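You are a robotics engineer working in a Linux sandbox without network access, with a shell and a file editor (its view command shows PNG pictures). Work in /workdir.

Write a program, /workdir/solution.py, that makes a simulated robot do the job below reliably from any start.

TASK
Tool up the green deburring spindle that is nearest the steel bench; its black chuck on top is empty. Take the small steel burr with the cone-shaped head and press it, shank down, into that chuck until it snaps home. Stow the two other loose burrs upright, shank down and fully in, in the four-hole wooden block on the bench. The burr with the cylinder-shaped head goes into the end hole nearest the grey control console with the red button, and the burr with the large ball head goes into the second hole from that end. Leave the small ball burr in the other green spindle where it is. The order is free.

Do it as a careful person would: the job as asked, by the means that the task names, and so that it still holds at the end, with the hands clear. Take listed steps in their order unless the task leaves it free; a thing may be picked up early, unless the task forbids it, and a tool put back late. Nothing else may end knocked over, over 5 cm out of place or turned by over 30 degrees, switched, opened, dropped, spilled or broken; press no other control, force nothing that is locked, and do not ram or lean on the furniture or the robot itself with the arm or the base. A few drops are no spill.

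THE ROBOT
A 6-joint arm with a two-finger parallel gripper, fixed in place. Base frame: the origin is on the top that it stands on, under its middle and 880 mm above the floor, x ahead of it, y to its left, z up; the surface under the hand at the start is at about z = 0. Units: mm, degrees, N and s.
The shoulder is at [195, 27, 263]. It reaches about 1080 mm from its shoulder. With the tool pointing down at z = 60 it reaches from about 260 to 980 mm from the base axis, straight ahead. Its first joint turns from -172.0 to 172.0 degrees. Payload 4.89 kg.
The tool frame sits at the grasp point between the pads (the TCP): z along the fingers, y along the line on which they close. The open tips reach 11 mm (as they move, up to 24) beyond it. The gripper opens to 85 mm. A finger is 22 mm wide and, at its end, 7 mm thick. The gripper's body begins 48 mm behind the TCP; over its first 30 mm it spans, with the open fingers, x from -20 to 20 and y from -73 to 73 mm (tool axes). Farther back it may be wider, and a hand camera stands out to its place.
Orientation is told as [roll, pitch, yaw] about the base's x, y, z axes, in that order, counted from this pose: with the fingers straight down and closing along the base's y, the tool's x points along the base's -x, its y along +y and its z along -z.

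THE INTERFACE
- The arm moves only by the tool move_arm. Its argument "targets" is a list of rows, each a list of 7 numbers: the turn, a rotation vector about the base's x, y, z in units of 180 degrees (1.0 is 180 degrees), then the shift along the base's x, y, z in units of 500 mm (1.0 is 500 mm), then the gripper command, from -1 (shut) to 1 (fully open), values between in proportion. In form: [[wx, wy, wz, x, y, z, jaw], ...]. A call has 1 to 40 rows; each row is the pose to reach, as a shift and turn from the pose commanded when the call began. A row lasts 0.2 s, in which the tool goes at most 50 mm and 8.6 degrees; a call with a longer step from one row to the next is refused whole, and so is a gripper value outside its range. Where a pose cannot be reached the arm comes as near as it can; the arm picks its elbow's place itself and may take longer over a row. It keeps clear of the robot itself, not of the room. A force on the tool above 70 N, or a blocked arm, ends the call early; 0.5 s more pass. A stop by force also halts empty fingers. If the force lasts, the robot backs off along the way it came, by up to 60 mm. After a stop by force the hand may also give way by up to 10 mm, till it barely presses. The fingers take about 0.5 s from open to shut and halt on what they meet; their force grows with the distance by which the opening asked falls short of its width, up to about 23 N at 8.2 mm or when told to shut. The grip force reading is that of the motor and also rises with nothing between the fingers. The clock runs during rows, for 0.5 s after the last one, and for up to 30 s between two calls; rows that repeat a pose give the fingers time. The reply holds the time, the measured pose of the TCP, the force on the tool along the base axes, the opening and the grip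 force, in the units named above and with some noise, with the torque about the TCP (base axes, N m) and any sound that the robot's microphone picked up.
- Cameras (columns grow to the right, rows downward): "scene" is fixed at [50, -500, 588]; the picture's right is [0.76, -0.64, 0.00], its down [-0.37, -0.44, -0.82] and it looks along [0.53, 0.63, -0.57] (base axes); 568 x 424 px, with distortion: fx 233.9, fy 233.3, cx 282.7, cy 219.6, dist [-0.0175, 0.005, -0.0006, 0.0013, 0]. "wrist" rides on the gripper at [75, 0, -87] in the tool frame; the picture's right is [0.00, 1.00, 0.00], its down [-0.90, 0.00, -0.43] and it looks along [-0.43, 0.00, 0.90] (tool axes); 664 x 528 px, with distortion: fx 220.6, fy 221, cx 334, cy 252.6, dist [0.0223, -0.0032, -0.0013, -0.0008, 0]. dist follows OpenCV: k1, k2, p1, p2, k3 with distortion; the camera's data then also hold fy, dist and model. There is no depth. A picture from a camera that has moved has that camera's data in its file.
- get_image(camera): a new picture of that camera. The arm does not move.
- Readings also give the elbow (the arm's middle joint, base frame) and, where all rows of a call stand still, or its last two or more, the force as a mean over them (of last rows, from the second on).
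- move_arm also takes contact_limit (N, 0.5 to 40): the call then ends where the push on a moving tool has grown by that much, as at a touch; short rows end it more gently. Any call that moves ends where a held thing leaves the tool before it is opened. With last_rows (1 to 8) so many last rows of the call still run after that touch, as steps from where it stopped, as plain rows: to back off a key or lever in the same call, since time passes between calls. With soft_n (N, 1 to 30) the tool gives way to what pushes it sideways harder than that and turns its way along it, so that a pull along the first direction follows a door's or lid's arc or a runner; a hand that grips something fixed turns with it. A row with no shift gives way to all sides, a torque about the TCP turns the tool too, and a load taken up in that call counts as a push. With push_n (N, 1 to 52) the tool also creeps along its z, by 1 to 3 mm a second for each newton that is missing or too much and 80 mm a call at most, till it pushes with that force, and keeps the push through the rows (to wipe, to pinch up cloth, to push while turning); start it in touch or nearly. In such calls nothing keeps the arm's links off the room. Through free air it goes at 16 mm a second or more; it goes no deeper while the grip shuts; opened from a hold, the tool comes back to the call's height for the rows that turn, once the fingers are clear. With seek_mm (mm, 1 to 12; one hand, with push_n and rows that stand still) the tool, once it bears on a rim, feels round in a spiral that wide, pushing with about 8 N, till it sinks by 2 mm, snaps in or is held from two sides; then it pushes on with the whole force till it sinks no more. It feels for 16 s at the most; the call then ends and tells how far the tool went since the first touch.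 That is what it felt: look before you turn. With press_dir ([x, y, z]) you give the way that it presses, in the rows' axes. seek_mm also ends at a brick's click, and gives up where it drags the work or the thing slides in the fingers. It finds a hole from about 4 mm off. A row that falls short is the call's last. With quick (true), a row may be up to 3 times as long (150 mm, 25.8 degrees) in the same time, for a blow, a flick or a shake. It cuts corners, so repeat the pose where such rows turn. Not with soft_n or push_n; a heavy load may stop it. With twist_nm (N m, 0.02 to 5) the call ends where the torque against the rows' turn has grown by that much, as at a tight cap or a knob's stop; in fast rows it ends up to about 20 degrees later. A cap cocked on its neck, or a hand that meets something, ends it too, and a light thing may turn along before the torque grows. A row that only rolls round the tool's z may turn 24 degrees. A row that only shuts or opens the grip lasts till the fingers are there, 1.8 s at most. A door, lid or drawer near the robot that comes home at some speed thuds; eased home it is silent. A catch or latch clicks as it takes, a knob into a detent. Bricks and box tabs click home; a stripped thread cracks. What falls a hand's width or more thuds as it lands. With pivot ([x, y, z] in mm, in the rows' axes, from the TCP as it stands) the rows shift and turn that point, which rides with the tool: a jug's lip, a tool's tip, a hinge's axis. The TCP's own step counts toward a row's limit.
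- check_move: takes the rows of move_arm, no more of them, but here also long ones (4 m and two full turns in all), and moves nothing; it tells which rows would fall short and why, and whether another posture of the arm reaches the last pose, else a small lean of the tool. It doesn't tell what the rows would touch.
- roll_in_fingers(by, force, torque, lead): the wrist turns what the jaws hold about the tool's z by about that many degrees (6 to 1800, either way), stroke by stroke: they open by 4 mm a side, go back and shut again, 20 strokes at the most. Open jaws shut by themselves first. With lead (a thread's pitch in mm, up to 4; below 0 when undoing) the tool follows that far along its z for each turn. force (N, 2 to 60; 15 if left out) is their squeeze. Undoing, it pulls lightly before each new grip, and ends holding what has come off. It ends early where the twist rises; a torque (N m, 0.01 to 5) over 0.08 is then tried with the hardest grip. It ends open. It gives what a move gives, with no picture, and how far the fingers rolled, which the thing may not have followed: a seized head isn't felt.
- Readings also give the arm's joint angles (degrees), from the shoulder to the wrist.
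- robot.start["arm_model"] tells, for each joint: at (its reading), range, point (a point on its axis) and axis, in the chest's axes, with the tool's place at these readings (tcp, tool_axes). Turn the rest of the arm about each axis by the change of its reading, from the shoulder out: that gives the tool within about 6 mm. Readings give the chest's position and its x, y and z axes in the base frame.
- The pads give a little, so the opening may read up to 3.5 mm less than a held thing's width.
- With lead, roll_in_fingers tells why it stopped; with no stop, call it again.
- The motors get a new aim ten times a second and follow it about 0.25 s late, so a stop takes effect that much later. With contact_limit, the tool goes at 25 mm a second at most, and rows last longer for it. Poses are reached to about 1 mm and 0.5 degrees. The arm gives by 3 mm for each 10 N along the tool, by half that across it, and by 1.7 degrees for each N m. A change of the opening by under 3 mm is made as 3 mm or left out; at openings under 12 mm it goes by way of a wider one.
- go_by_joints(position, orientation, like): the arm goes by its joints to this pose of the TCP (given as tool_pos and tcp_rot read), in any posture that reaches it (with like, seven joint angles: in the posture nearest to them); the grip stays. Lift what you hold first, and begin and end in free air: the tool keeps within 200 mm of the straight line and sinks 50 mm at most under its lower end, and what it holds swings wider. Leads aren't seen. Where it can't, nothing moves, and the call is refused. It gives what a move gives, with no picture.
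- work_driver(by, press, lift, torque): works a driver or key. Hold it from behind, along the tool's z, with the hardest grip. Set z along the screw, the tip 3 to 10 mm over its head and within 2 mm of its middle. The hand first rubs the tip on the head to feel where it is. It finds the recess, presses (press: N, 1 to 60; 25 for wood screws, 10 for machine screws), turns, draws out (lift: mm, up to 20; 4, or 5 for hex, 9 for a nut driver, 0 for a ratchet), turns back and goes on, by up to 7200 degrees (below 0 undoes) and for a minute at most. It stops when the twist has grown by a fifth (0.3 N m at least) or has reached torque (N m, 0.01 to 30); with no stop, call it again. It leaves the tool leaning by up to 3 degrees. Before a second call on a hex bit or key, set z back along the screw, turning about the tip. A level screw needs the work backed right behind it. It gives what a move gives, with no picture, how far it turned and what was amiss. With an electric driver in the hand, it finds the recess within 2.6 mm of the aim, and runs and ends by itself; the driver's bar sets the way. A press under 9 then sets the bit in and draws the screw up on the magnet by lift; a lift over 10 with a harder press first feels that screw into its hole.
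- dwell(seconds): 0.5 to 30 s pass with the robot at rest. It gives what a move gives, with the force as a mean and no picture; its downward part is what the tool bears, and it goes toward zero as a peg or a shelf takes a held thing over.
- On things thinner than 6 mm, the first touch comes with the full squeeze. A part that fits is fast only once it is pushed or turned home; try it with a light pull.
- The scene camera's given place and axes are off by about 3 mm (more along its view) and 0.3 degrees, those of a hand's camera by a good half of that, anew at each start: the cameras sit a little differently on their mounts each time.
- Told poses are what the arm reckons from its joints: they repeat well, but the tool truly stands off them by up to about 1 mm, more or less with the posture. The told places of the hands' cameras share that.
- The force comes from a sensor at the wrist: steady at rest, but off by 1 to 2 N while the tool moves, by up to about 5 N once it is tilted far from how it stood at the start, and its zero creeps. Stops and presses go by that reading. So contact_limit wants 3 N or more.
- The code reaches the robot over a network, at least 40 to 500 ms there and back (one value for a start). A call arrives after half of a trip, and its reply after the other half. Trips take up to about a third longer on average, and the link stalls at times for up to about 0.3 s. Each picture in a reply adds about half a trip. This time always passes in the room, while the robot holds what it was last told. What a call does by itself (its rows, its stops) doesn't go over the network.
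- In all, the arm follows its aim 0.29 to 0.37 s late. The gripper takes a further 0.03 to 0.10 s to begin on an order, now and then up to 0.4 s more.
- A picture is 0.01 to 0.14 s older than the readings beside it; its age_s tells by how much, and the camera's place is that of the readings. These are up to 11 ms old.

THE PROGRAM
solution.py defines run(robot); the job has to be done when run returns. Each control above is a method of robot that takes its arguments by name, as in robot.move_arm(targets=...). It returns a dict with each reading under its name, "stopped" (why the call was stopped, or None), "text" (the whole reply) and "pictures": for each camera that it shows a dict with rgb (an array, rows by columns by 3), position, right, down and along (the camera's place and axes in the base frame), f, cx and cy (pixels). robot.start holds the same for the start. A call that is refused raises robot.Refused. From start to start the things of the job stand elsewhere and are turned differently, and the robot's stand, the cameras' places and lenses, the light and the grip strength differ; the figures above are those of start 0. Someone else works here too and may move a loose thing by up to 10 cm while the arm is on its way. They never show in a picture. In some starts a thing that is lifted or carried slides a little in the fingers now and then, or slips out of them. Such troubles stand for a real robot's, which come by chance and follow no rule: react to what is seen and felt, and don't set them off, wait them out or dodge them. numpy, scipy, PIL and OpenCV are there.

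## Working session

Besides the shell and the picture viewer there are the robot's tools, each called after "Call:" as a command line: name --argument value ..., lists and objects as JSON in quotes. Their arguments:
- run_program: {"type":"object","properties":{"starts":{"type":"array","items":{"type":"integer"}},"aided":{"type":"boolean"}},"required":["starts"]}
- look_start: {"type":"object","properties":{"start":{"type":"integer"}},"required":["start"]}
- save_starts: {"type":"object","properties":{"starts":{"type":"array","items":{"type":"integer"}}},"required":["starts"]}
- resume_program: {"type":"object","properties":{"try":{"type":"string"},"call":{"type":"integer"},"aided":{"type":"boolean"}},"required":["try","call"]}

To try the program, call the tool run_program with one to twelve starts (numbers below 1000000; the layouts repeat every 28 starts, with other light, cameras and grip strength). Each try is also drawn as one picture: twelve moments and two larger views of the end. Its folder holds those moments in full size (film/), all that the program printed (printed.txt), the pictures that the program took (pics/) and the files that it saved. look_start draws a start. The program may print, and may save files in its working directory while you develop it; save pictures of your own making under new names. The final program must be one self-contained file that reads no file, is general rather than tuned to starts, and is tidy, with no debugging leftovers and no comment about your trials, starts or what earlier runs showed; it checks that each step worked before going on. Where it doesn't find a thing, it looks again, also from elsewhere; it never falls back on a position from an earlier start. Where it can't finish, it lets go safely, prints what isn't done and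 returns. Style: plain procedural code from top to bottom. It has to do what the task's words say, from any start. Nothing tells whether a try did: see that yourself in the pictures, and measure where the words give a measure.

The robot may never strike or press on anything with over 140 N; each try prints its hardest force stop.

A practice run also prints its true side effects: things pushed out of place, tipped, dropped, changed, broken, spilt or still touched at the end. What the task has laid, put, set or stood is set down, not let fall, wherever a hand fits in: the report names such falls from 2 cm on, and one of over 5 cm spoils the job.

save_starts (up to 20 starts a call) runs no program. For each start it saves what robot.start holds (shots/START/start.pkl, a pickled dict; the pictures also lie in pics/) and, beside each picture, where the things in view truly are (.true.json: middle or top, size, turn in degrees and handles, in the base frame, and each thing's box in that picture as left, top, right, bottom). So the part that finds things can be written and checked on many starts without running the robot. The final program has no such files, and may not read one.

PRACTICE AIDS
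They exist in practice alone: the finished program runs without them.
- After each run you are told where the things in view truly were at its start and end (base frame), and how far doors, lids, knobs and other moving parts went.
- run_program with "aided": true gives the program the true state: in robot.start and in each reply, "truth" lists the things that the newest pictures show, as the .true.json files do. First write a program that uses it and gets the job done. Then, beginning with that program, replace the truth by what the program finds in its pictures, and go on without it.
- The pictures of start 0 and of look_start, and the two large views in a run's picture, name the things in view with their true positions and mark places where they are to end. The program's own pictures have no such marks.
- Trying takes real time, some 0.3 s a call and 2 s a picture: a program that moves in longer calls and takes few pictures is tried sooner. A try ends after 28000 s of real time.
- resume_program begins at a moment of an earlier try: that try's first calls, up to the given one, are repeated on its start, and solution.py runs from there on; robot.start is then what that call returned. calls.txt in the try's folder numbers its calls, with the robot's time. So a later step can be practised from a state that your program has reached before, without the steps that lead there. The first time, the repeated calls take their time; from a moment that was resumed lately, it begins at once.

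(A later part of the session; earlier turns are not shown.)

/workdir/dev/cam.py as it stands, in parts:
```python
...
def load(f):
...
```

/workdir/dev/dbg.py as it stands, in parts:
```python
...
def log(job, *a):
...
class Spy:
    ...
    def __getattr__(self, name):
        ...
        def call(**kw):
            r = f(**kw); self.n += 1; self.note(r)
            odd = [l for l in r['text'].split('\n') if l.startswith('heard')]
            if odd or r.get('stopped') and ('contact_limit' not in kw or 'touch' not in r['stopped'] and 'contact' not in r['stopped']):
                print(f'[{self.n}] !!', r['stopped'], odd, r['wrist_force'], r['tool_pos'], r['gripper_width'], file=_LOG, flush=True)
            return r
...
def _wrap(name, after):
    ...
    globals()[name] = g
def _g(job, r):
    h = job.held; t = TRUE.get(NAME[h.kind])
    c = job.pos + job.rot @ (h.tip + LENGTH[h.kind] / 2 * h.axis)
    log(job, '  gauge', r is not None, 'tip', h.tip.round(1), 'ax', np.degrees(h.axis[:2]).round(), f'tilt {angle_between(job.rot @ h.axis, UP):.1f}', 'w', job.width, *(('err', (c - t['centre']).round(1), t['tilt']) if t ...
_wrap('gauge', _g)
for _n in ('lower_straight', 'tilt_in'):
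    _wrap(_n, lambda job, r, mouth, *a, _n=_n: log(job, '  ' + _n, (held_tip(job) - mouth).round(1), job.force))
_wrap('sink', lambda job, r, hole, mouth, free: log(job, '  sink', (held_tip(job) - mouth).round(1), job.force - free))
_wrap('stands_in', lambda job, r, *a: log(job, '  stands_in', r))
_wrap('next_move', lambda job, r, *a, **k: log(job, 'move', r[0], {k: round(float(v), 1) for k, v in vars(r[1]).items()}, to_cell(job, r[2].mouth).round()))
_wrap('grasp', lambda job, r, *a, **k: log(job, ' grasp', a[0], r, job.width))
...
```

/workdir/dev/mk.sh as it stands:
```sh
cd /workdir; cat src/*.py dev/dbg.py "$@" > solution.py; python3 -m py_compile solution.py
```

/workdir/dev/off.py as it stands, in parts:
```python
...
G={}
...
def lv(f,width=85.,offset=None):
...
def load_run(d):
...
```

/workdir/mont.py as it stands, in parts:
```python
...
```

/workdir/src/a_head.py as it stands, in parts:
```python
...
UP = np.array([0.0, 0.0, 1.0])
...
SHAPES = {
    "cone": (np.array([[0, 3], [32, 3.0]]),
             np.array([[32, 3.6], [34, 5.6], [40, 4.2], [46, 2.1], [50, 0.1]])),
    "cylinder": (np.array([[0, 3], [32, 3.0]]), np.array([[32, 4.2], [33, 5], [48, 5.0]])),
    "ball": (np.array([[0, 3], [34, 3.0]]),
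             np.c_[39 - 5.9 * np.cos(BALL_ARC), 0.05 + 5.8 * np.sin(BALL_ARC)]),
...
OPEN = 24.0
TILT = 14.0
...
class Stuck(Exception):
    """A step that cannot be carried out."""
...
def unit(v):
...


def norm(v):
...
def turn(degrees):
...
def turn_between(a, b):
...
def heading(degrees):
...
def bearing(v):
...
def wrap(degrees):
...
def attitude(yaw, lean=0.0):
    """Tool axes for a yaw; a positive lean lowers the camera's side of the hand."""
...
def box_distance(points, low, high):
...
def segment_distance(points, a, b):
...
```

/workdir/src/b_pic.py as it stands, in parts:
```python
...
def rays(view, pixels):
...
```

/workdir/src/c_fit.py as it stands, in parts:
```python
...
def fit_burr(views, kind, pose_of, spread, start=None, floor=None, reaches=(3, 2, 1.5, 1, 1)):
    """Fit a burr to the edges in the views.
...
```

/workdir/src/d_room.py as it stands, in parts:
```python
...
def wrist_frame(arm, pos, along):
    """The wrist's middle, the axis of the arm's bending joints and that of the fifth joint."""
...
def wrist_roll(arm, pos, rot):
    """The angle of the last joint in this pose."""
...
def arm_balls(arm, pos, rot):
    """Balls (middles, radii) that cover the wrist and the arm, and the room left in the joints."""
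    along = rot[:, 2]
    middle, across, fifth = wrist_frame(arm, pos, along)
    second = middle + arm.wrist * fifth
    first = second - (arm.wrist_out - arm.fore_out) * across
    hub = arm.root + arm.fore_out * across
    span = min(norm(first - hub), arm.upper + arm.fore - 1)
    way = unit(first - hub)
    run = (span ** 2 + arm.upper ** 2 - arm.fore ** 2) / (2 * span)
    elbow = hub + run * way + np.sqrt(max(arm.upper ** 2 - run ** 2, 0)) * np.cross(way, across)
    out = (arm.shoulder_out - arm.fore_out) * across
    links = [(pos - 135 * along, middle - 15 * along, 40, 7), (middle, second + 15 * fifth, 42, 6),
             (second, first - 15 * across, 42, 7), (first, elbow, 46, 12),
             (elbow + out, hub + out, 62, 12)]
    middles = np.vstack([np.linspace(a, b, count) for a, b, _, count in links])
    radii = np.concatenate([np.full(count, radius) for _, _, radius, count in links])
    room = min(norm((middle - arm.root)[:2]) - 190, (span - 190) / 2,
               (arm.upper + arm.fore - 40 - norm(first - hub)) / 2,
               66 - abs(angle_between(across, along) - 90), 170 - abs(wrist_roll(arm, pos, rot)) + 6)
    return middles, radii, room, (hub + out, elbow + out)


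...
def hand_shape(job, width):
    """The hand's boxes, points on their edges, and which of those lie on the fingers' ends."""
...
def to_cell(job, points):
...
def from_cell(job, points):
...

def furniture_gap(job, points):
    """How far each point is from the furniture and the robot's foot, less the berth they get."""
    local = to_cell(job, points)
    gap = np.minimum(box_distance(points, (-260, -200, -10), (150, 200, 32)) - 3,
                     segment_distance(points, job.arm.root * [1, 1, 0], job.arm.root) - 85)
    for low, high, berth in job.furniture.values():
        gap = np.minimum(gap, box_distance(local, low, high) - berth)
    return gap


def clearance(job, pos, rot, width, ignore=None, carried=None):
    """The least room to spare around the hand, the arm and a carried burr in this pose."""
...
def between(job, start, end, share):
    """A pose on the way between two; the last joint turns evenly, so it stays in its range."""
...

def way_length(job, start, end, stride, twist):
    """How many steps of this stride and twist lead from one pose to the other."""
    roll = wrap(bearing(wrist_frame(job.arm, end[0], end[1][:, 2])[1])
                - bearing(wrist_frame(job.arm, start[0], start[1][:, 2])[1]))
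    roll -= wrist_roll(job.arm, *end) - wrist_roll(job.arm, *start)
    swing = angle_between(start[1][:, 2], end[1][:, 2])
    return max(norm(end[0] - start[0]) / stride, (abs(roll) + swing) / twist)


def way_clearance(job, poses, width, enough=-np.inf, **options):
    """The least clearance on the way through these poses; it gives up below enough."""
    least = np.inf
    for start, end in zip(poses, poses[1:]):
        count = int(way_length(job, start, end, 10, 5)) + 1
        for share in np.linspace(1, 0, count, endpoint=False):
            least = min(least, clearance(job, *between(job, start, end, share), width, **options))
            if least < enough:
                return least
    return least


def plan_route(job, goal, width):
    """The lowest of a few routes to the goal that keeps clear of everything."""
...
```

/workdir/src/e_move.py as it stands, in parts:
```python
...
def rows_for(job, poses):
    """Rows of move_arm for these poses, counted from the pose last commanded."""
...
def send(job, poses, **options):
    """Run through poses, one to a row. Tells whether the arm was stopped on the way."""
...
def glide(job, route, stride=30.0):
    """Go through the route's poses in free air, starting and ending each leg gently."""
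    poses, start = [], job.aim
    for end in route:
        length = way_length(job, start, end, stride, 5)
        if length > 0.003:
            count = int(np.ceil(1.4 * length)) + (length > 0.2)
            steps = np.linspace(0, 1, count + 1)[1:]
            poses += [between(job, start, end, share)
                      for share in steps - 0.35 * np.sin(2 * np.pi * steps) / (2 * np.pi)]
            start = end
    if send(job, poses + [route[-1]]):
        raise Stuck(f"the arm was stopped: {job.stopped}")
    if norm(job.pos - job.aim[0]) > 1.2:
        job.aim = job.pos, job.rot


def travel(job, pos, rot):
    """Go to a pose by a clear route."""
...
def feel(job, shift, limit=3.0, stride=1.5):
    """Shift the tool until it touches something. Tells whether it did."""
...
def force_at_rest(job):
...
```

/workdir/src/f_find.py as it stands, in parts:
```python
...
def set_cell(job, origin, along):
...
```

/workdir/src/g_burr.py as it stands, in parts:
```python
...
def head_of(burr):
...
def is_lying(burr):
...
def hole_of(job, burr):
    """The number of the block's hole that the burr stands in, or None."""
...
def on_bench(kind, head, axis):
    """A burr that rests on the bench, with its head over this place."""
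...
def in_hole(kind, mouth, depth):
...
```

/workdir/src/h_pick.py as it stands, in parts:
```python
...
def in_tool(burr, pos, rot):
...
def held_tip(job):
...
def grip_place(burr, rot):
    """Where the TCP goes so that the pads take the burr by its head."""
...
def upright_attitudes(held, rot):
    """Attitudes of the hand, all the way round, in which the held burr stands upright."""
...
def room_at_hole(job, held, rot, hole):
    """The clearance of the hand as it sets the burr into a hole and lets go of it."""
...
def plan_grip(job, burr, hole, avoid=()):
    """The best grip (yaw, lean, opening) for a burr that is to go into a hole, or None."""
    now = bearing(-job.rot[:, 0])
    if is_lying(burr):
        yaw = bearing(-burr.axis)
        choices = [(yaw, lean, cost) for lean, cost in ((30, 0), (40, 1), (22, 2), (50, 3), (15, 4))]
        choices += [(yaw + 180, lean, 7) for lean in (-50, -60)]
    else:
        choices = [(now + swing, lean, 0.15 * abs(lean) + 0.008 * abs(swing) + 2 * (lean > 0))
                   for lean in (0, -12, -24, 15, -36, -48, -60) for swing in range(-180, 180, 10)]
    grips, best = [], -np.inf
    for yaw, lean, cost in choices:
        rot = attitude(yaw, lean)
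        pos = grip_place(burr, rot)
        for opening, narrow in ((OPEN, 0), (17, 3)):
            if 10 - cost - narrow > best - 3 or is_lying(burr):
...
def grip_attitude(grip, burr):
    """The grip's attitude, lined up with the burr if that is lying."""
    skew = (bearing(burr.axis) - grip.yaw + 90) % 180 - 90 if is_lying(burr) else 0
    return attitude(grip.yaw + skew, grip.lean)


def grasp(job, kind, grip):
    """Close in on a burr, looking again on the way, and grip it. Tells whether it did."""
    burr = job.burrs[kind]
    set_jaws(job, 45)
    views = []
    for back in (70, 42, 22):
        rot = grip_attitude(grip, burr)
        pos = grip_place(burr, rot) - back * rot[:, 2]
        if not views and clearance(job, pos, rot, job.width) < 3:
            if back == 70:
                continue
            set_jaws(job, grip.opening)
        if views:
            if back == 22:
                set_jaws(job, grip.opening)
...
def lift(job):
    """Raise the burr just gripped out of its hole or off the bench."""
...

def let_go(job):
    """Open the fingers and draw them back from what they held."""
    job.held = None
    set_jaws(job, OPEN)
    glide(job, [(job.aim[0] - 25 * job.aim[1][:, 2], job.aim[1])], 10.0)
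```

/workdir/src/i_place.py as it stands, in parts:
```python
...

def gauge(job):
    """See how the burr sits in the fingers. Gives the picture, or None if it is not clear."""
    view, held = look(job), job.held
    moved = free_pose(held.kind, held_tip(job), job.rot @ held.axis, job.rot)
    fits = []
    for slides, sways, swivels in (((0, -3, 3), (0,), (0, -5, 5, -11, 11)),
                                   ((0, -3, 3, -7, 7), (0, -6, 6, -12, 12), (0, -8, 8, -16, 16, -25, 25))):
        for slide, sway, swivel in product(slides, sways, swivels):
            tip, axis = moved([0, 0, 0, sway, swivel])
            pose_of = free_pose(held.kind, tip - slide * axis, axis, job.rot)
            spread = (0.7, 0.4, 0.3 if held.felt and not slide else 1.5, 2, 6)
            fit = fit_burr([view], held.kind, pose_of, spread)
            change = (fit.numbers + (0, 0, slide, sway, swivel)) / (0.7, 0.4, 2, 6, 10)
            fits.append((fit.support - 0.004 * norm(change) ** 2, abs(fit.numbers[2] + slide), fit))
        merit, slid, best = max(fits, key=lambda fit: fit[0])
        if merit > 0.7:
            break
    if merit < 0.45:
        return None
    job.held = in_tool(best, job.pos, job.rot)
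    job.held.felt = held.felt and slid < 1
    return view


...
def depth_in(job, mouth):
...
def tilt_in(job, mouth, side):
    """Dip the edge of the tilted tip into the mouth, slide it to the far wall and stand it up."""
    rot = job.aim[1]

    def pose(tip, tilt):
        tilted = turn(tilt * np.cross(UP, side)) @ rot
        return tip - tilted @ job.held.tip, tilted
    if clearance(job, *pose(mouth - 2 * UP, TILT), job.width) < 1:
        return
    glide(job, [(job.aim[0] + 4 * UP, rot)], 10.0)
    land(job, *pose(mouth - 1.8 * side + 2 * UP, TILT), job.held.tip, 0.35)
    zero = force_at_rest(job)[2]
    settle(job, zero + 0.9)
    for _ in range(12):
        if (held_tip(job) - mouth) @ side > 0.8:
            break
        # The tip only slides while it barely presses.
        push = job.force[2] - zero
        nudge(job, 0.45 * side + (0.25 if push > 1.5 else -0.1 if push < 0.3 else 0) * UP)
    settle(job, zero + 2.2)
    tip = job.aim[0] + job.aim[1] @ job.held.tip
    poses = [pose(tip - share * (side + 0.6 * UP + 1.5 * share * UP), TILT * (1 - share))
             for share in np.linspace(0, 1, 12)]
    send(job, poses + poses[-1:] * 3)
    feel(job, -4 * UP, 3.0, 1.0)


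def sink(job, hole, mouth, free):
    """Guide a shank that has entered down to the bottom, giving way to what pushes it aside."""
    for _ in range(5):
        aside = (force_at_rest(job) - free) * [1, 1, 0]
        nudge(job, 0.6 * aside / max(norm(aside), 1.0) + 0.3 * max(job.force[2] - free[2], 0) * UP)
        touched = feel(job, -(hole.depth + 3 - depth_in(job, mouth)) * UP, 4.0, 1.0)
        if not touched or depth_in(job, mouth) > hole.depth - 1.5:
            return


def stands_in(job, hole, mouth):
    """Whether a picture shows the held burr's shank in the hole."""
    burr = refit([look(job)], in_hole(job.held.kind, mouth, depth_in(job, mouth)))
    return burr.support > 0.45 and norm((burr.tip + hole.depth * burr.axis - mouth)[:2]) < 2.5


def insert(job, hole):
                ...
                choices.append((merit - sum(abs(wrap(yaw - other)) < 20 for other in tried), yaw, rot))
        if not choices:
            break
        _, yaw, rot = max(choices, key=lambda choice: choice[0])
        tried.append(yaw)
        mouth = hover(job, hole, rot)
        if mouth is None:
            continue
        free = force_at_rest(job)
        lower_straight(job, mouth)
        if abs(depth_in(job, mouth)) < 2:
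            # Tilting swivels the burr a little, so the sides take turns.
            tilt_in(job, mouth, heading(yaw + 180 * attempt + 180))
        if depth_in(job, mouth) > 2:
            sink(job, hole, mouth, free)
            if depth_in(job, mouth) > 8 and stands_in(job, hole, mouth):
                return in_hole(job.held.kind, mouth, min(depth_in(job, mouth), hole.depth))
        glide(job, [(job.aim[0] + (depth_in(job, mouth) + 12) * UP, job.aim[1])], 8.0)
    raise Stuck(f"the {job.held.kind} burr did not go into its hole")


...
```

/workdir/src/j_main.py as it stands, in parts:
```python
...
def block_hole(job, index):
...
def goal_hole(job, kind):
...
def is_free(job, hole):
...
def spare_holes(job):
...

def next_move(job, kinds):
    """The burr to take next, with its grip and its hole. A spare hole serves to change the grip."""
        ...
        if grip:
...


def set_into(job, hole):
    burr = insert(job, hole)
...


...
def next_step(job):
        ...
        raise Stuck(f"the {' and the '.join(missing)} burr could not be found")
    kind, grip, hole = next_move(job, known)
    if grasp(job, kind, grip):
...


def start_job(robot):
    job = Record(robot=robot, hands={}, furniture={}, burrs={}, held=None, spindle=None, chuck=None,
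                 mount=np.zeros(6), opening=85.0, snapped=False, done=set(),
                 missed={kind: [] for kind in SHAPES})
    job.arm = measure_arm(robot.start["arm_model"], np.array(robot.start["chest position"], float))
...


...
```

View /workdir/runs/027_start4/film.png

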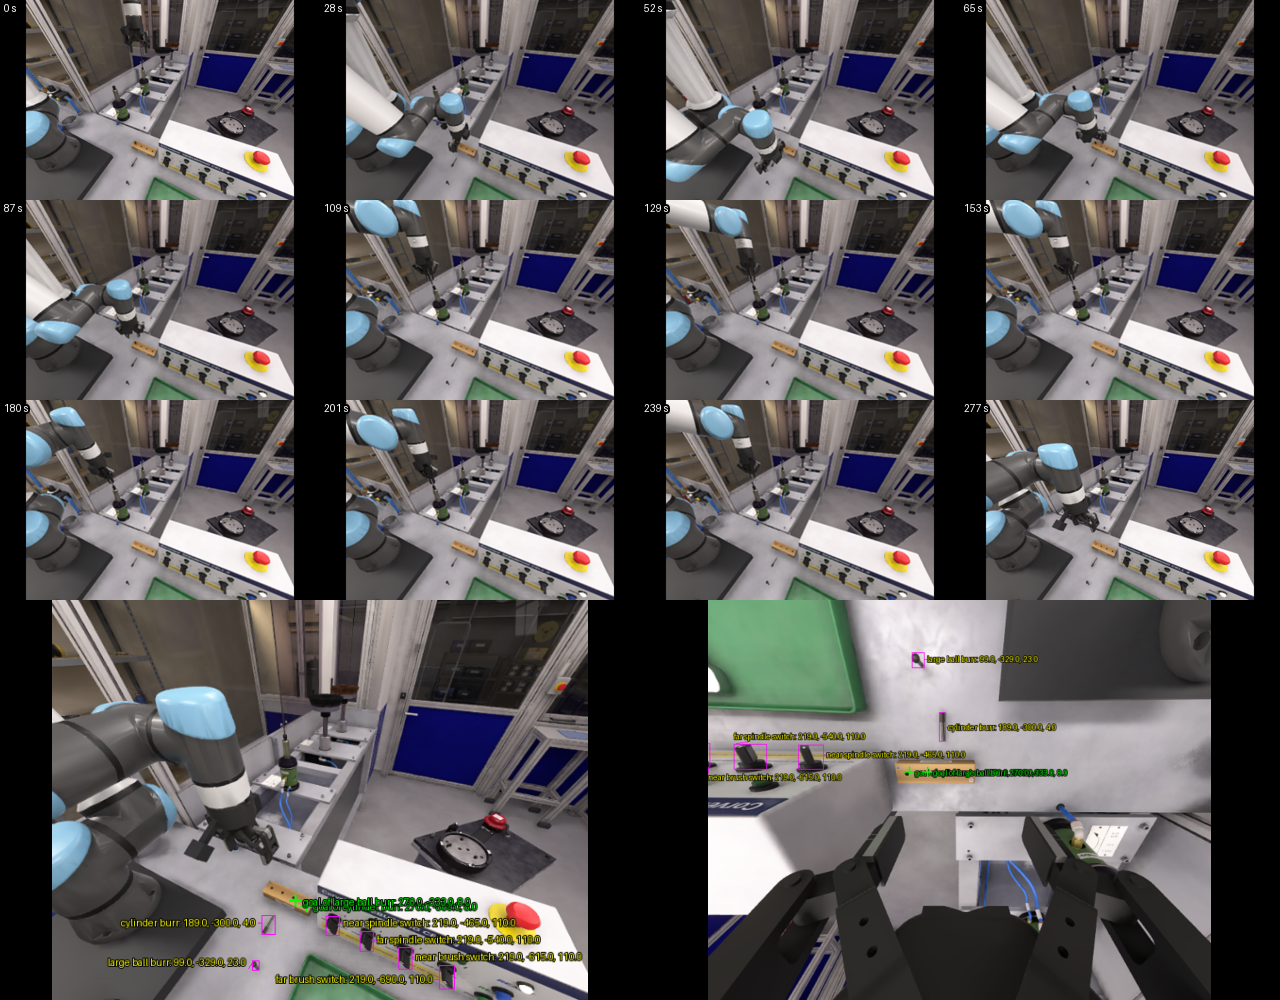

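```bash
cd /workdir; cat > dev/t5.py <<'EOF'
exec(open('/workdir/dev/off.py').read())
import sys
job=Record(**pickle.load(open(sys.argv[1]+'/job.pkl','rb')))
print(vars(job.arm)); print('root cell',to_cell(job,job.arm.root))
b=job.burrs['cylinder']; job.burrs.pop('cone',0)
yaw=bearing(-b.axis); print('yaw',yaw, 'axis cell',b.axis@job.frame)
def parts(pos,rot,width):
    boxes, points, ends = hand_shape(job, width)
    points = pos + points @ rot.T
    middles, radii, room, upper_arm = arm_balls(job.arm, pos, rot)
    return np.array([room, furniture_gap(job, points).min(), points[~ends, 2].min() - 3,
            (furniture_gap(job, middles[:7]) - radii[:7]).min() - 2,
            (furniture_gap(job, middles[7:32]) - radii[7:32]).min() - 10,
            (middles[:, 2] - radii).min() - 20,
            segment_distance(points[::5], *upper_arm).min() - 80,
            (segment_distance(middles[:13], *upper_arm) - radii[:13]).min() - 70, wrist_roll(job.arm,pos,rot)]).round(),to_cell(job,upper_arm[1]).round()
for y,l in ((0,30),(0,15),(0,50),(180,-30),(180,-50),(180,-60)):
    rot=attitude(yaw+y,l); pos=grip_place(b,rot); print(y,l,*parts(pos,rot,24),'wrist',to_cell(job,pos-200*rot[:,2]).round(),round(clearance(job,pos,rot,24,ignore='cylinder'),1))
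    held=in_tool(b,pos,rot); hole=block_hole(job,0)
    print('     hole',[(round(wrap(bearing(r[:,1])-90-bearing(job.frame[:,0]))),round(room_at_hole(job,held,r,hole))) for r in upright_attitudes(held,rot) if room_at_hole(job,held,r,hole)>-2])
EOF
python3 dev/t5.py runs/027_start4; python3 dev/t5.py runs/027_start1; grep -n "^12[5-9]" runs/027_start4/calls.txt | cut -c1-300; ls runs/027_start4/film
```

```text
{'root': array([ 60.1,  -0.1, 263.1]), 'upper': np.float64(425.04836123827795), 'fore': np.float64(391.9942216022532), 'shoulder_out': np.float64(137.98462), 'fore_out': np.float64(6.991739999999972), 'wrist_out': np.float64(133.98349), 'wrist': 100.00267545352781, 'tool': np.float64(242.04711)}
root cell [-210.68  313.67  263.1 ]
yaw -0.3100921233489005 axis cell [-1.    0.    0.06]
0 30 [ -10.   46.   26.  104.   30.   84.  161.   30. -122.] [-168.  103.  655.] wrist [-200.   15.  200.] -9.7
     hole [(24, 1), (32, 1), (40, -2), (80, 1), (88, 1), (96, -2), (168, 1), (176, 1)]
0 15 [  -9.   52.   31.  104.   32.   97.  179.   33. -106.] [-121.  127.  659.] wrist [-146.   15.  220.] -8.7
     hole [(16, -1), (24, -1), (168, -1), (176, -1)]
0 50 [   6.   33.   -3.   81.   59.   51.  154.   58. -143.] [-244.   66.  633.] wrist [-260.   15.  153.] -3.4
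     hole [(24, 0), (32, 5), (40, 5), (48, 5), (56, 5), (64, 5), (72, 5), (80, 5), (168, 2)]
180 -30 [-10.  46.  26. 104.  30.  84. 151.  30.  58.] [-168.  103.  655.] wrist [-200.   15.  200.] -9.7
     hole [(-156, 1), (-148, 1), (-100, 1), (-92, 1), (-84, -2), (-4, 1)]
180 -50 [  6.  33.  16.  81.  59.  51. 131.  58.  37.] [-244.   66.  633.] wrist [-260.   15.  153.] 1.9
     hole [(-156, 0), (-148, 5), (-140, 5), (-132, 5), (-124, 5), (-116, 5), (-108, 5), (-100, 5), (-12, 2)]
180 -60 [ 19.  28.   7.  69.  84.  30. 132.  83.  27.] [-285.   45.  612.] wrist [-283.   15.  122.] -12.2
     hole [(-148, 2), (-140, 7), (-132, 7), (-124, 7), (-116, 7), (-108, 7), (-100, 7), (-92, 7), (-84, 1), (-36, -2), (-28, 4), (-20, 2)]
{'root': array([ 60.1,   0. , 263. ]), 'upper': np.float64(425.04445167558754), 'fore': np.float64(391.9856471298355), 'shoulder_out': np.float64(137.9849), 'fore_out': np.float64(6.992600000000006), 'wrist_out': np.float64(134.02190000000002), 'wrist': 99.98631684183692, 'tool': np.float64(242.0949)}
root cell [-228.22  272.06  263.  ]
yaw 44.46918478452778 axis cell [-1.    0.01  0.07]
0 30 [ -34.   56.   26.  118.  -18.   83.  121.  -15. -123.] [-193.   56.  653.] wrist [-200.   16.  200.] -33.8
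     hole [(24, 1), (32, 1), (40, 1), (80, 1), (88, 1), (176, -1)]
0 15 [ -30.   55.   31.  104.  -10.   97.  144.   -6. -105.] [-135.   85.  658.] wrist [-146.   15.  219.] -29.7
     hole [(24, -1), (32, -1), (176, -1)]
0 50 [ -19.   50.   -4.   85.   10.   51.  116.   13. -147.] [-280.   23.  631.] wrist [-260.   16.  153.] -19.2
     hole [(24, -1), (32, 5), (40, 5), (48, 5), (56, 5), (64, 5), (72, 5), (80, -1)]
180 -30 [-34.  56.  26. 118. -18.  83. 114. -15.  57.] [-193.   56.  653.] wrist [-200.   16.  200.] -33.8
     hole [(-156, 1), (-148, 1), (-100, 1), (-92, 1), (-4, -1)]
180 -50 [-19.  58.  16.  85.  10.  51.  86.  13.  33.] [-280.   23.  631.] wrist [-260.   16.  153.] -19.2
     hole [(-156, -1), (-148, 5), (-140, 5), (-132, 5), (-124, 5), (-116, 5), (-108, 5), (-100, -1)]
180 -60 [-5. 58.  7. 57. 35. 29. 86. 40. 24.] [-327.    5.  607.] wrist [-283.   16.  122.] -4.9
     hole [(-148, 2), (-140, 7), (-132, 7), (-124, 7), (-116, 7), (-108, 7), (-100, 5)]
125:125 245.7 s get_image
126:126 247.9 s move_arm
127:127 255.2 s move_arm
128:128 256.9 s move_arm
129:129 258.1 s move_arm
00_0s.png
01_28s.png
02_52s.png
03_65s.png
04_87s.png
05_109s.png
06_129s.png
07_153s.png
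08_180s.png
09_201s.png
10_239s.png
11_277s.png
```

```bash
cd /workdir; cat > dev/t6.py <<'EOF'
exec(open('/workdir/dev/off.py').read())
job,V=load_run('runs/027_start4')
job.burrs.pop('cone')
v=V[-2]; job.pos,job.rot,job.width=v.pos,v.rot,45.; job.held=None
b=job.burrs['cylinder']; rot=attitude(179.7,-50); goal=(grip_place(b,rot)-42*rot[:,2],rot)
for back in (70,42):
  goal=(grip_place(b,rot)-back*rot[:,2],rot); print(clearance(job,*goal,45))
  r=[(job.pos,job.rot)]+plan_route(job,goal,45)
  for a,c in zip(r,r[1:]):
    for s in np.linspace(0,1,5):
        p,R=between(job,a,c,s); m,_,room,(h,e)=arm_balls(job.arm,p,R); print(p.round(),round(room),'hub',to_cell(job,h).round(),'elbow',to_cell(job,e).round())
  break
EOF
python3 dev/t6.py; ls shots/4/pics shots/4; python3 mont.py /tmp/a.png 2 1.3 shots/4/pics/*scene.png shots/2/pics/*scene.png shots/1/pics/*scene.png shots/3/pics/*scene.png
```

```text
10.95050149424063
[463. -51. 334.] 13 hub [-149.  437.  263.] elbow [-235.  479.  677.]
[463. -51. 334.] 13 hub [-149.  437.  263.] elbow [-235.  479.  677.]
[463. -51. 334.] 13 hub [-149.  437.  263.] elbow [-235.  479.  677.]
[463. -51. 334.] 13 hub [-149.  437.  263.] elbow [-235.  479.  677.]
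[463. -51. 334.] 13 hub [-149.  437.  263.] elbow [-235.  479.  677.]
[463. -51. 334.] 13 hub [-149.  437.  263.] elbow [-235.  479.  677.]
[ 374. -113.  308.] 46 hub [-103.  400.  263.] elbow [-246.  578.  622.]
[ 286. -175.  282.] 24 hub [-73. 306. 263.] elbow [-55. 629. 539.]
[ 197. -237.  256.] 30 hub [-100.  231.  263.] elbow [ 65. 452. 586.]
[ 109. -299.  230.] 35 hub [-119.  210.  263.] elbow [-47. 274. 677.]
[ 109. -299.  230.] 35 hub [-119.  210.  263.] elbow [-47. 274. 677.]
[ 109. -299.  190.] 35 hub [-119.  210.  263.] elbow [-76. 248. 684.]
[ 109. -299.  150.] 30 hub [-119.  210.  263.] elbow [-114.  215.  688.]
[ 109. -299.  109.] 22 hub [-119.  210.  263.] elbow [-160.  174.  685.]
[ 109. -299.   69.] 18 hub [-119.  210.  263.] elbow [-211.  129.  670.]
shots/4:
pics
start.pkl

shots/4/pics:
000_scene.json
000_scene.png
000_scene.true.json
000_wrist.json
000_wrist.png
000_wrist.true.json
```

View /tmp/a.png

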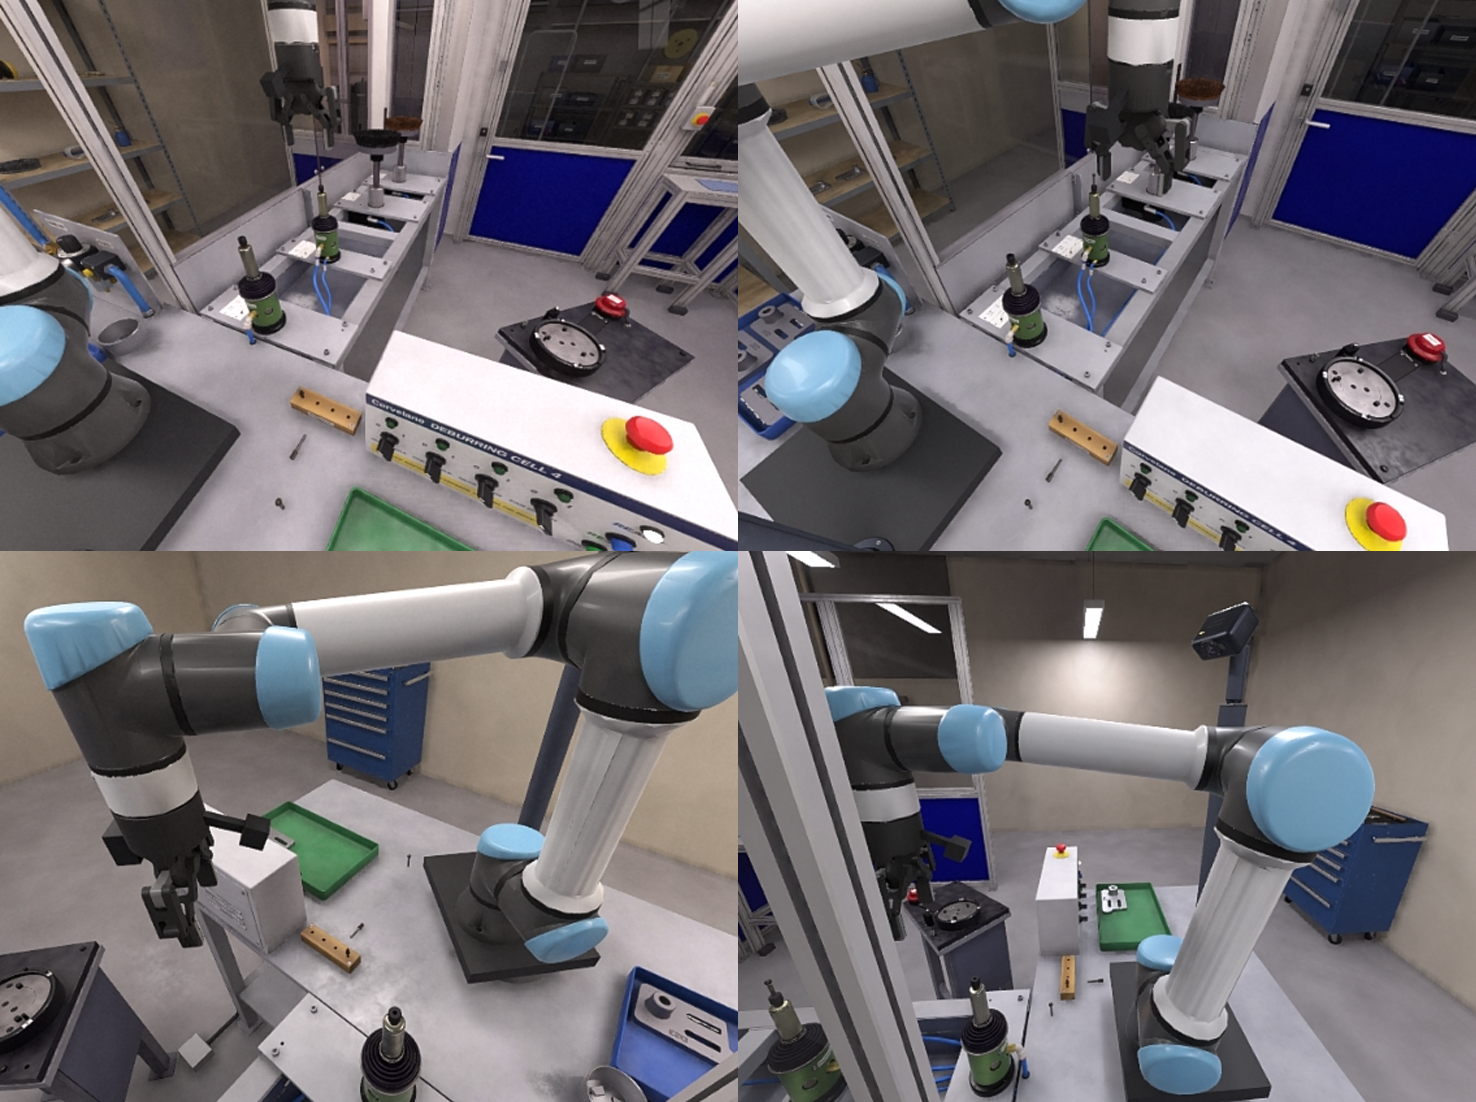

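```bash
cd /workdir; cat > dev/m7.py <<'EOF'
def run(robot):
    robot = Spy(robot)
    job = start_job(robot)
    set_cell(job, [413.5, -32], 134.5)
    def info(pos, rot):
        middles, radii, room, upper_arm = arm_balls(job.arm, pos, rot)
        boxes, points, ends = hand_shape(job, 24); points = pos + points @ rot.T
        middle, across, fifth = wrist_frame(job.arm, pos, rot[:, 2])
        first = middle + job.arm.wrist * fifth - (job.arm.wrist_out - job.arm.fore_out) * across
        return 'span %.0f foot %.0f hand-up %.0f wrist-up %.0f' % (norm(first - job.arm.root - job.arm.fore_out * across), (furniture_gap(job, middles[7:32]) - radii[7:32]).min(),
             segment_distance(points[::5], *upper_arm).min(), (segment_distance(middles[:13], *upper_arm) - radii[:13]).min())
    def check(tag, goal):
        mid = (from_cell(job, [-20, 0, 150]), attitude(bearing(-goal[1][:, 0])))
        poses = [between(job, job.aim, mid, s) for s in np.linspace(0, 1, 6)[1:]] + [between(job, mid, goal, s) for s in np.linspace(0, 1, 6)[1:]]
        t = robot.check_move(targets=rows_for(job, poses))['text']
        print(tag, info(*goal), '|', t[-230:].replace('\n', ' '))
    b = on_bench('cylinder', from_cell(job, [-96, 15, 5]), unit(-job.frame[:, 0] + .06 * UP))
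    yaw = bearing(-b.axis)
    for l in (0, 30, 45):
        rot = attitude(yaw, l); check(f'lean {l}', (grip_place(b, rot), rot))
    for r in (300, 270, 240, 215):
        check(f'r {r}', (job.arm.root * [1, 1, 0] + r * heading(-10) + 25 * UP, attitude(0)))
EOF
dev/mk.sh dev/m7.py; cat > dev/t7.py <<'EOF'
exec(open('/workdir/dev/off.py').read())
import json
out=[]
for s in range(28):
    T={}
    for f in glob.glob(f'shots/{s}/pics/*.true.json'):
        d=json.load(open(f))
        for t in (d if isinstance(d,list) else d['things']): T[t['name']]=t
    g=lambda n:np.array(T[n].get('centre',T[n].get('top')),float)
    try:
        a,b=g('fourth burr hole'),g('third burr hole')
    except Exception as e: print(s,'-',e); continue
    job=Record(); set_cell(job,a+1.5*(b-a),bearing(b-a))
    out.append(f'{s}:{to_cell(job,np.array([60,0,0.]))[:2].round().astype(int)} {bearing(b-a):.0f}')
    if s in (1,3):
        v=lv(f'shots/{s}/pics/000_scene.png'); G[s]=(job,v)
print(' '.join(out))
# pole: bearings in cell
for s,px in ((1,[(533/1.3,(800-551)/1.3),(566/1.3,(690-551)/1.3)]),(3,[((1208-738)/1.3,(850-551)/1.3),((1233-738)/1.3,(715-551)/1.3)])):
    job,v=G[s]; r=rays(v,px)@job.frame; print(to_cell(job,v.origin),[bearing(x) for x in r], r[:,2]/np.linalg.norm(r[:,:2],axis=1))
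EOF
python3 dev/t7.py
```

```text
0:[-210  315] 90 1:[-221  277] 136 2:[-210  315] 90 3:[-210  265] 90 4:[-210  315] 90 5:[-210  365] 90 6:[-220  305] 180 7:[-220  305] 180 8:[-228  272] 135 9:[-210  315] 90 10:[-220  305] 180 11:[-160  315] 90 12:[-210  365] 90 13:[-210  315] 90 14:[-210  365] 90 15:[-160  315] 90 16:[-210  265] 90 17:[-228  272] 135 18:[-210  365] 90 19:[-210  315] 90 20:[-210  315] 90 21:[-210  315] 90 22:[-220  305] 180 23:[-160  365] 90 24:[-177  322] 135 25:[-220  305] 180 26:[-160  365] 90 27:[-210  315] 90
[374.83 378.45 748.1 ] [-171.83916237079433, -171.63532062400733] [-0.56 -0.26]
[-50. 765. 748.] [-113.55720735544281, -114.81334567030582] [-0.41 -0.  ]
```

Call:
run_program --starts '[1]' --aided true

```text
start 1: the program ran to its end; ended at 1 s after 7 calls; force stops 0; side effects: none; picture: runs/028_start1/film.png
truly, at the start (base frame, mm): near spindle chuck middle [334.0, 271.0, 273.0], turned to 0.0 degrees (shut 0.0, open 360.0); cylinder burr middle [346.0, -78.0, 4.0], turned -45.0 degrees; fourth burr hole top [452.0, -70.0, 8.0], turned -45.0 degrees; third burr hole top [426.0, -45.0, 8.0], turned -45.0 degrees; near spindle nose middle [334.0, 271.0, 204.0], turned to 0.0 degrees (shut -4.0, open 4.0); small ball burr middle [576.0, 527.0, 284.0], turned -45.0 degrees; far spindle chuck middle [576.0, 527.0, 267.0], turned to 0.0 degrees (shut 0.0, open 360.0); far spindle nose middle [576.0, 527.0, 201.0], turned to 0.0 degrees (shut -4.0, open 4.0)
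truly, at the end (base frame, mm): near spindle chuck middle [334.0, 271.0, 273.0], turned to 0.0 degrees (shut 0.0, open 360.0); cylinder burr middle [346.0, -78.0, 4.0], turned -45.0 degrees; fourth burr hole top [452.0, -70.0, 8.0], turned -45.0 degrees; third burr hole top [426.0, -45.0, 8.0], turned -45.0 degrees; near spindle nose middle [334.0, 271.0, 204.0], turned to 0.0 degrees (shut -4.0, open 4.0); small ball burr middle [576.0, 527.0, 284.0], turned -45.0 degrees; far spindle chuck middle [576.0, 527.0, 267.0], turned to 0.0 degrees (shut 0.0, open 360.0); far spindle nose middle [576.0, 527.0, 201.0], turned to 0.0 degrees (shut -4.0, open 4.0)
truly, parts that move: near spindle chuck turns from 0 (shut) to 360 (open) degrees: 0 at the start, 0 to 0 on the way, 0 at the end; near spindle nose turns from -4 (shut) to 4 (open) degrees: 0 at the start, 0 to 0 on the way, 0 at the end; far spindle chuck turns from 0 (shut) to 360 (open) degrees: 0 at the start, 0 to 0 on the way, 0 at the end; far spindle nose turns from -4 (shut) to 4 (open) degrees: 0 at the start, 0 to 0 on the way, 0 at the end
lean 0 span 155 foot 25 hand-up 256 wrist-up 87 | every row is in reach
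lean 30 span 122 foot -9 hand-up 200 wrist-up 54 | fall short: row 9, 10 (row 9: the arm would meet the robot's body; short by 28.0 mm and 6.0 degrees; no clear posture reaches the last pose from here; it does with the tool turned by [-9.0, -9.0, -7.0] degrees about the base axes)
lean 45 span 140 foot 8 hand-up 196 wrist-up 72 | l short: row 8, 9, 10 (row 8: the arm would meet the robot's body; short by 15.0 mm and 5.0 degrees; no clear posture reaches the last pose from here; it does with the tool turned by [-13.0, 2.0, -7.0] degrees about the base axes)
r 300 span 168 foot 38 hand-up 224 wrist-up 99 | every row is in reach
r 270 span 134 foot 4 hand-up 202 wrist-up 68 | d fall short: row 10 (row 10: the arm would meet the robot's body; short by 22.0 mm and 0.0 degrees; no clear posture reaches the last pose from here; it does with the tool turned by [-11.0, 11.0, 0.0] degrees about the base axes)
r 240 span 99 foot -32 hand-up 182 wrist-up 34 | would fall short: row 9, 10 (row 9: the arm would meet the robot's body; short by 22.0 mm and 0.0 degrees; another posture of the arm reaches the last pose)
r 215 span 68 foot -62 hand-up 167 wrist-up 2 | would fall short: row 8, 9, 10 (row 8: the arm would meet the robot's body; short by 7.0 mm and 0.0 degrees; another posture of the arm reaches the last pose)
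```

```bash
cd /workdir; python3 - <<'EOF'
s=open('src/d_room.py').read()
s=s.replace('''    room = min(norm((middle - arm.root)[:2]) - 190, (span - 190) / 2,
''','''    room = min(norm((middle - arm.root)[:2]) - 190, span - 156,
''')
s=s.replace('''def furniture_gap(job, points):
    """How far each point is from the furniture and the robot's foot, less the berth they get."""
    local = to_cell(job, points)
    gap = np.minimum(box_distance(points, (-260, -200, -10), (150, 200, 32)) - 3,
                     segment_distance(points, job.arm.root * [1, 1, 0], job.arm.root) - 85)
''','''def column_gap(job, points):
    return segment_distance(points, job.arm.root * [1, 1, 0], job.arm.root) - 85


def furniture_gap(job, points):
    """How far each point is from the furniture and the robot's foot, less the berth they get."""
    local = to_cell(job, points)
    gap = box_distance(points, (-260, -200, -10), (150, 200, 32)) - 3
''')
s=s.replace('''            (furniture_gap(job, middles[7:32]) - radii[7:32]).min() - 10,
''','''            (furniture_gap(job, middles[7:]) - radii[7:]).min() - 10,
            column_gap(job, points).min() - 15, (column_gap(job, middles[:32]) - radii[:32]).min() - 26,
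''')
a=s.index('def way_length'); b=s.index('def way_clearance')
s=s[:a]+'''def way_length(job, start, end, stride, twist):
    """How many even steps, of this stride and twist at the most, lead from one pose to the other."""
    poses = [start] + [between(job, start, end, share) for share in np.arange(1, 9) / 8]
    twists = Rotation.from_matrix([b[1] @ a[1].T for a, b in zip(poses, poses[1:])]).magnitude()
    return max(norm(end[0] - start[0]) / stride, 8 * np.degrees(twists.max()) / twist)


'''+s[b:]
open('src/d_room.py','w').write(s)

s=open('src/e_move.py').read()
s=s.replace('''    if norm(job.pos - job.aim[0]) > 1.2:
        job.aim = job.pos, job.rot
''','''    short = norm(job.pos - job.aim[0])
    if short > 1.2:
        job.aim = job.pos, job.rot
    if short > 8:
        raise Stuck("the arm did not reach its goal")
''')
open('src/e_move.py','w').write(s)

s=open('src/h_pick.py').read()
s=s.replace('''        choices = [(yaw, lean, cost) for lean, cost in ((30, 0), (40, 1), (22, 2), (50, 3), (15, 4))]
        choices += [(yaw + 180, lean, 7) for lean in (-50, -60)]
''','''        # With the hand leaning over the head, a quarter turn stands the burr upright.
        choices = [(yaw, lean, 0.1 * abs(lean - 40)) for lean in (40, 45, 35, 30, 25)]
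        if hole is None:
            choices = [(yaw + swing, lean, 0.04 * abs(lean) + 0.005 * abs(wrap(yaw + swing - now)))
                       for swing in (0, 180) for lean in (0, -15, 15, -30, 30, -45, -58)]
''')
s=s.replace('''    return attitude(grip.yaw + skew, grip.lean)
''','''    return attitude(grip.yaw + skew, grip.lean)


def better_lie(job, burr, grip, hole):
    """A place on the bench, and a heading, in which a lying burr can be taken for its hole."""
    lies = []
    for x, y, swing in product((-70, -100, -130), (-30, 15, 60), range(-160, 181, 20)):
        lie = on_bench(burr.kind, from_cell(job, [x, y, 5]), turn([0, 0, swing]) @ burr.axis)
        rots = attitude(grip.yaw + swing, grip.lean), attitude(bearing(-lie.axis), 40)
        room = min(clearance(job, grip_place(lie, rot), rot, OPEN, ignore=burr.kind) for rot in rots)
        if room > 3 and furniture_gap(job, lie.tip) > 20:
            lies.append((min(room, 14) - 0.02 * (abs(swing) + norm(lie.tip - burr.tip)), lie))
    for _, lie in sorted(lies, key=lambda lie: -lie[0])[:5]:
        if plan_grip(job, lie, hole):
            return lie
    return None
''')
s=s.replace('''def let_go''','''def lay_down(job, lie):
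    """Lay the held burr on the bench, along the given one."""
    rot = turn([0, 0, bearing(lie.axis) - bearing(job.rot @ job.held.axis)]) @ job.rot
    travel(job, lie.tip + 10 * UP - rot @ job.held.tip, rot)
    feel(job, -14 * UP, stride=1.0)
    job.burrs[lie.kind] = lie
    let_go(job)


def let_go''')
open('src/h_pick.py','w').write(s)

s=open('src/i_place.py').read()
s=s.replace('''def gauge(job):''','''def gauge(job, floor=None):''').replace("fit = fit_burr([view], held.kind, pose_of, spread)","fit = fit_burr([view], held.kind, pose_of, spread, floor=floor)")
a=s.index("    tip = job.aim[0] + job.aim[1] @ job.held.tip\n"); b=s.index("def stands_in")
s=s[:a]+'''    tip = job.aim[0] + job.aim[1] @ job.held.tip
    back = (mouth + 0.4 * side - tip) * [1, 1, 0]
    poses = [pose(tip + min(2 * share, 1) * back - share * (0.6 + 1.5 * share) * UP, TILT * (1 - share))
             for share in np.linspace(0, 1, 12)]
    send(job, poses + poses[-1:] * 3)


def sink(job, hole, mouth):
    """Lower a shank that has entered to the bottom; where it jams, it is set upright anew."""
    for attempt in range(5):
        before = depth_in(job, mouth)
        feel(job, -(hole.depth + 3 - before) * UP, 3.0 if before < 2 else 5.0, 1.0)
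        depth = depth_in(job, mouth)
        if not 0.7 < depth < hole.depth - 1.5 or (attempt > 1 and depth < 2):
            return
        if gauge(job, mouth[2] + 1) is not None:
            rot = turn_between(job.rot @ job.held.axis, UP) @ job.rot
            rise = (job.held.tip @ (job.rot - rot).T + job.pos)[2] - 0.4
            glide(job, [(np.r_[(mouth - rot @ job.held.tip)[:2], rise], rot)], 2.0)


'''+s[b:]
s=s.replace('''        free = force_at_rest(job)
        lower_straight''','''        lower_straight''')
s=s.replace('''        if depth_in(job, mouth) > 2:
            sink(job, hole, mouth, free)
            if depth_in(job, mouth) > 8 and stands_in(job, hole, mouth):
                return in_hole(job.held.kind, mouth, min(depth_in(job, mouth), hole.depth))
''','''        sink(job, hole, mouth)
        if depth_in(job, mouth) > 8 and stands_in(job, hole, mouth):
            return in_hole(job.held.kind, mouth, min(depth_in(job, mouth), hole.depth))
''')
s=s.replace('''            rise = (job.held.tip @ (job.rot - rot).T + job.pos)[2] - 0.4
            glide(job, [(np.r_[(mouth - rot @ job.held.tip)[:2], rise], rot)], 2.0)
''','''            glide(job, [(mouth - (depth_in(job, mouth) + 0.4) * UP - rot @ job.held.tip, rot)], 2.0)
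''')
open('src/i_place.py','w').write(s)

s=open('src/j_main.py').read()
a=s.index('def next_move'); b=s.index('def set_into')
s=s[:a]+'''def plan_move(job, kind):
    """How to take a burr and where to: its own hole, a spare one, or a better lie on the bench."""
    burr, goal, tried = job.burrs[kind], goal_hole(job, kind), job.tried[kind]
    holes = [goal] * (is_free(job, goal) and not (kind == "cone" and is_lying(burr)))
    holes += spare_holes(job) * (hole_of(job, burr) not in (2, 3))
    for hole in holes:
        grip = plan_grip(job, burr, hole, tried)
        if grip:
            return Record(kind=kind, grip=grip, hole=hole, lie=None)
    grip = is_lying(burr) and holes and plan_grip(job, burr, None, tried)
    lie = grip and better_lie(job, burr, grip, holes[0])
    return Record(kind=kind, grip=grip, hole=None, lie=lie) if lie else None


def move_next(job, kinds):
    """Move the first of these burrs for which there is room."""
    move = next(filter(None, (plan_move(job, kind) for kind in kinds)), None)
    if move is None:
        raise Stuck(f"no grip with room for the {' or the '.join(kinds)} burr")
    job.tried[move.kind].append(move.grip)
    if not grasp(job, move.kind, move.grip):
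        job.last_seen = head_of(job.burrs.pop(move.kind))
        return
    job.tried[move.kind].clear()
    lift(job)
    if move.lie:
        lay_down(job, move.lie)
    else:
        set_into(job, move.hole)


'''+s[b:]
a=s.index('    kind, grip, hole = next_move(job, known)'); b=s.index('def start_job')
s=s[:a]+'''    return move_next(job, known)


'''+s[b:]
s=s.replace("missed={","tried={")
open('src/j_main.py','w').write(s)

s=open('dev/dbg.py').read()
s=s.replace("'touch' not in r['stopped'] and 'contact' not in r['stopped']","'as much as was asked' not in r['stopped']")
s=s.replace("def _g(job, r):","def _g(job, r, *a):")
s=s.replace("lambda job, r, hole, mouth, free: log(job, '  sink', (held_tip(job) - mouth).round(1), job.force - free)","lambda job, r, hole, mouth: log(job, '  sink', (held_tip(job) - mouth).round(1))")
s=s.replace("_wrap('next_move', lambda job, r, *a, **k: log(job, 'move', r[0], {k: round(float(v), 1) for k, v in vars(r[1]).items()}, to_cell(job, r[2].mouth).round()))",
"_wrap('plan_move', lambda job, r, k: log(job, 'move', k, r and (np.array(list(vars(r.grip).values())).round(1), to_cell(job, r.hole.mouth).round() if r.hole else ('LAY', to_cell(job, head_of(r.lie)).round(), (r.lie.axis @ job.frame).round(1)))))")
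s=s.replace("(held_tip(job) - mouth).round(1), job.force))","(held_tip(job) - mouth).round(1)))")
open('dev/dbg.py','w').write(s)
EOF
cat > dev/t8.py <<'EOF'
exec(open('/workdir/dev/off.py').read())
import sys,time
for d in sys.argv[1:]:
    job=Record(**pickle.load(open(d+'/job.pkl','rb'))); job.tried={k:[] for k in SHAPES}
    job.burrs.pop('cone')
    t=time.time(); r=plan_move(job,'cylinder'); print(d, r and (vars(r.grip), r.hole and to_cell(job,r.hole.mouth), r.lie and (to_cell(job,head_of(r.lie)), r.lie.axis@job.frame)), time.time()-t)
EOF
python3 dev/t8.py runs/027_*
```

```text
runs/027_start0 ({'yaw': -0.020462624631585585, 'lean': 45, 'opening': 24.0, 'merit': np.float64(0.5236157838108282)}, array([ -0., -54.,  28.]), None) 0.056854248046875
runs/027_start1 ({'yaw': 224.46918478452778, 'lean': 15, 'opening': 24.0, 'merit': 9.260345923922639}, None, (array([-100.  ,  -30.  ,    5.76]), array([-1.  ,  0.01,  0.07]))) 0.7955014705657959
runs/027_start4 ({'yaw': -0.3100921233489005, 'lean': 40, 'opening': 24.0, 'merit': 10.0}, array([  0., -54.,  28.]), None) 0.05470108985900879
```

```bash
cd /workdir; dev/mk.sh; cat > dev/sum.sh <<'EOF'
# brief logs of the last run
n=${1:-$(ls /workdir/runs | tail -1 | cut -d_ -f1)}
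for d in /workdir/runs/${n}_*; do echo "== $d"; grep -v -E "gauge True|hover|sight|stands_in True|press cone True|lower_straight .* -?0\. \]" $d/log.txt | sed -E 's/ +/ /g; s/^\[([0-9]+) [0-9]+s\]/\1/' | cut -c1-170 | tr '\n' ';'; echo; done
EOF
```

```text
(no output)
```

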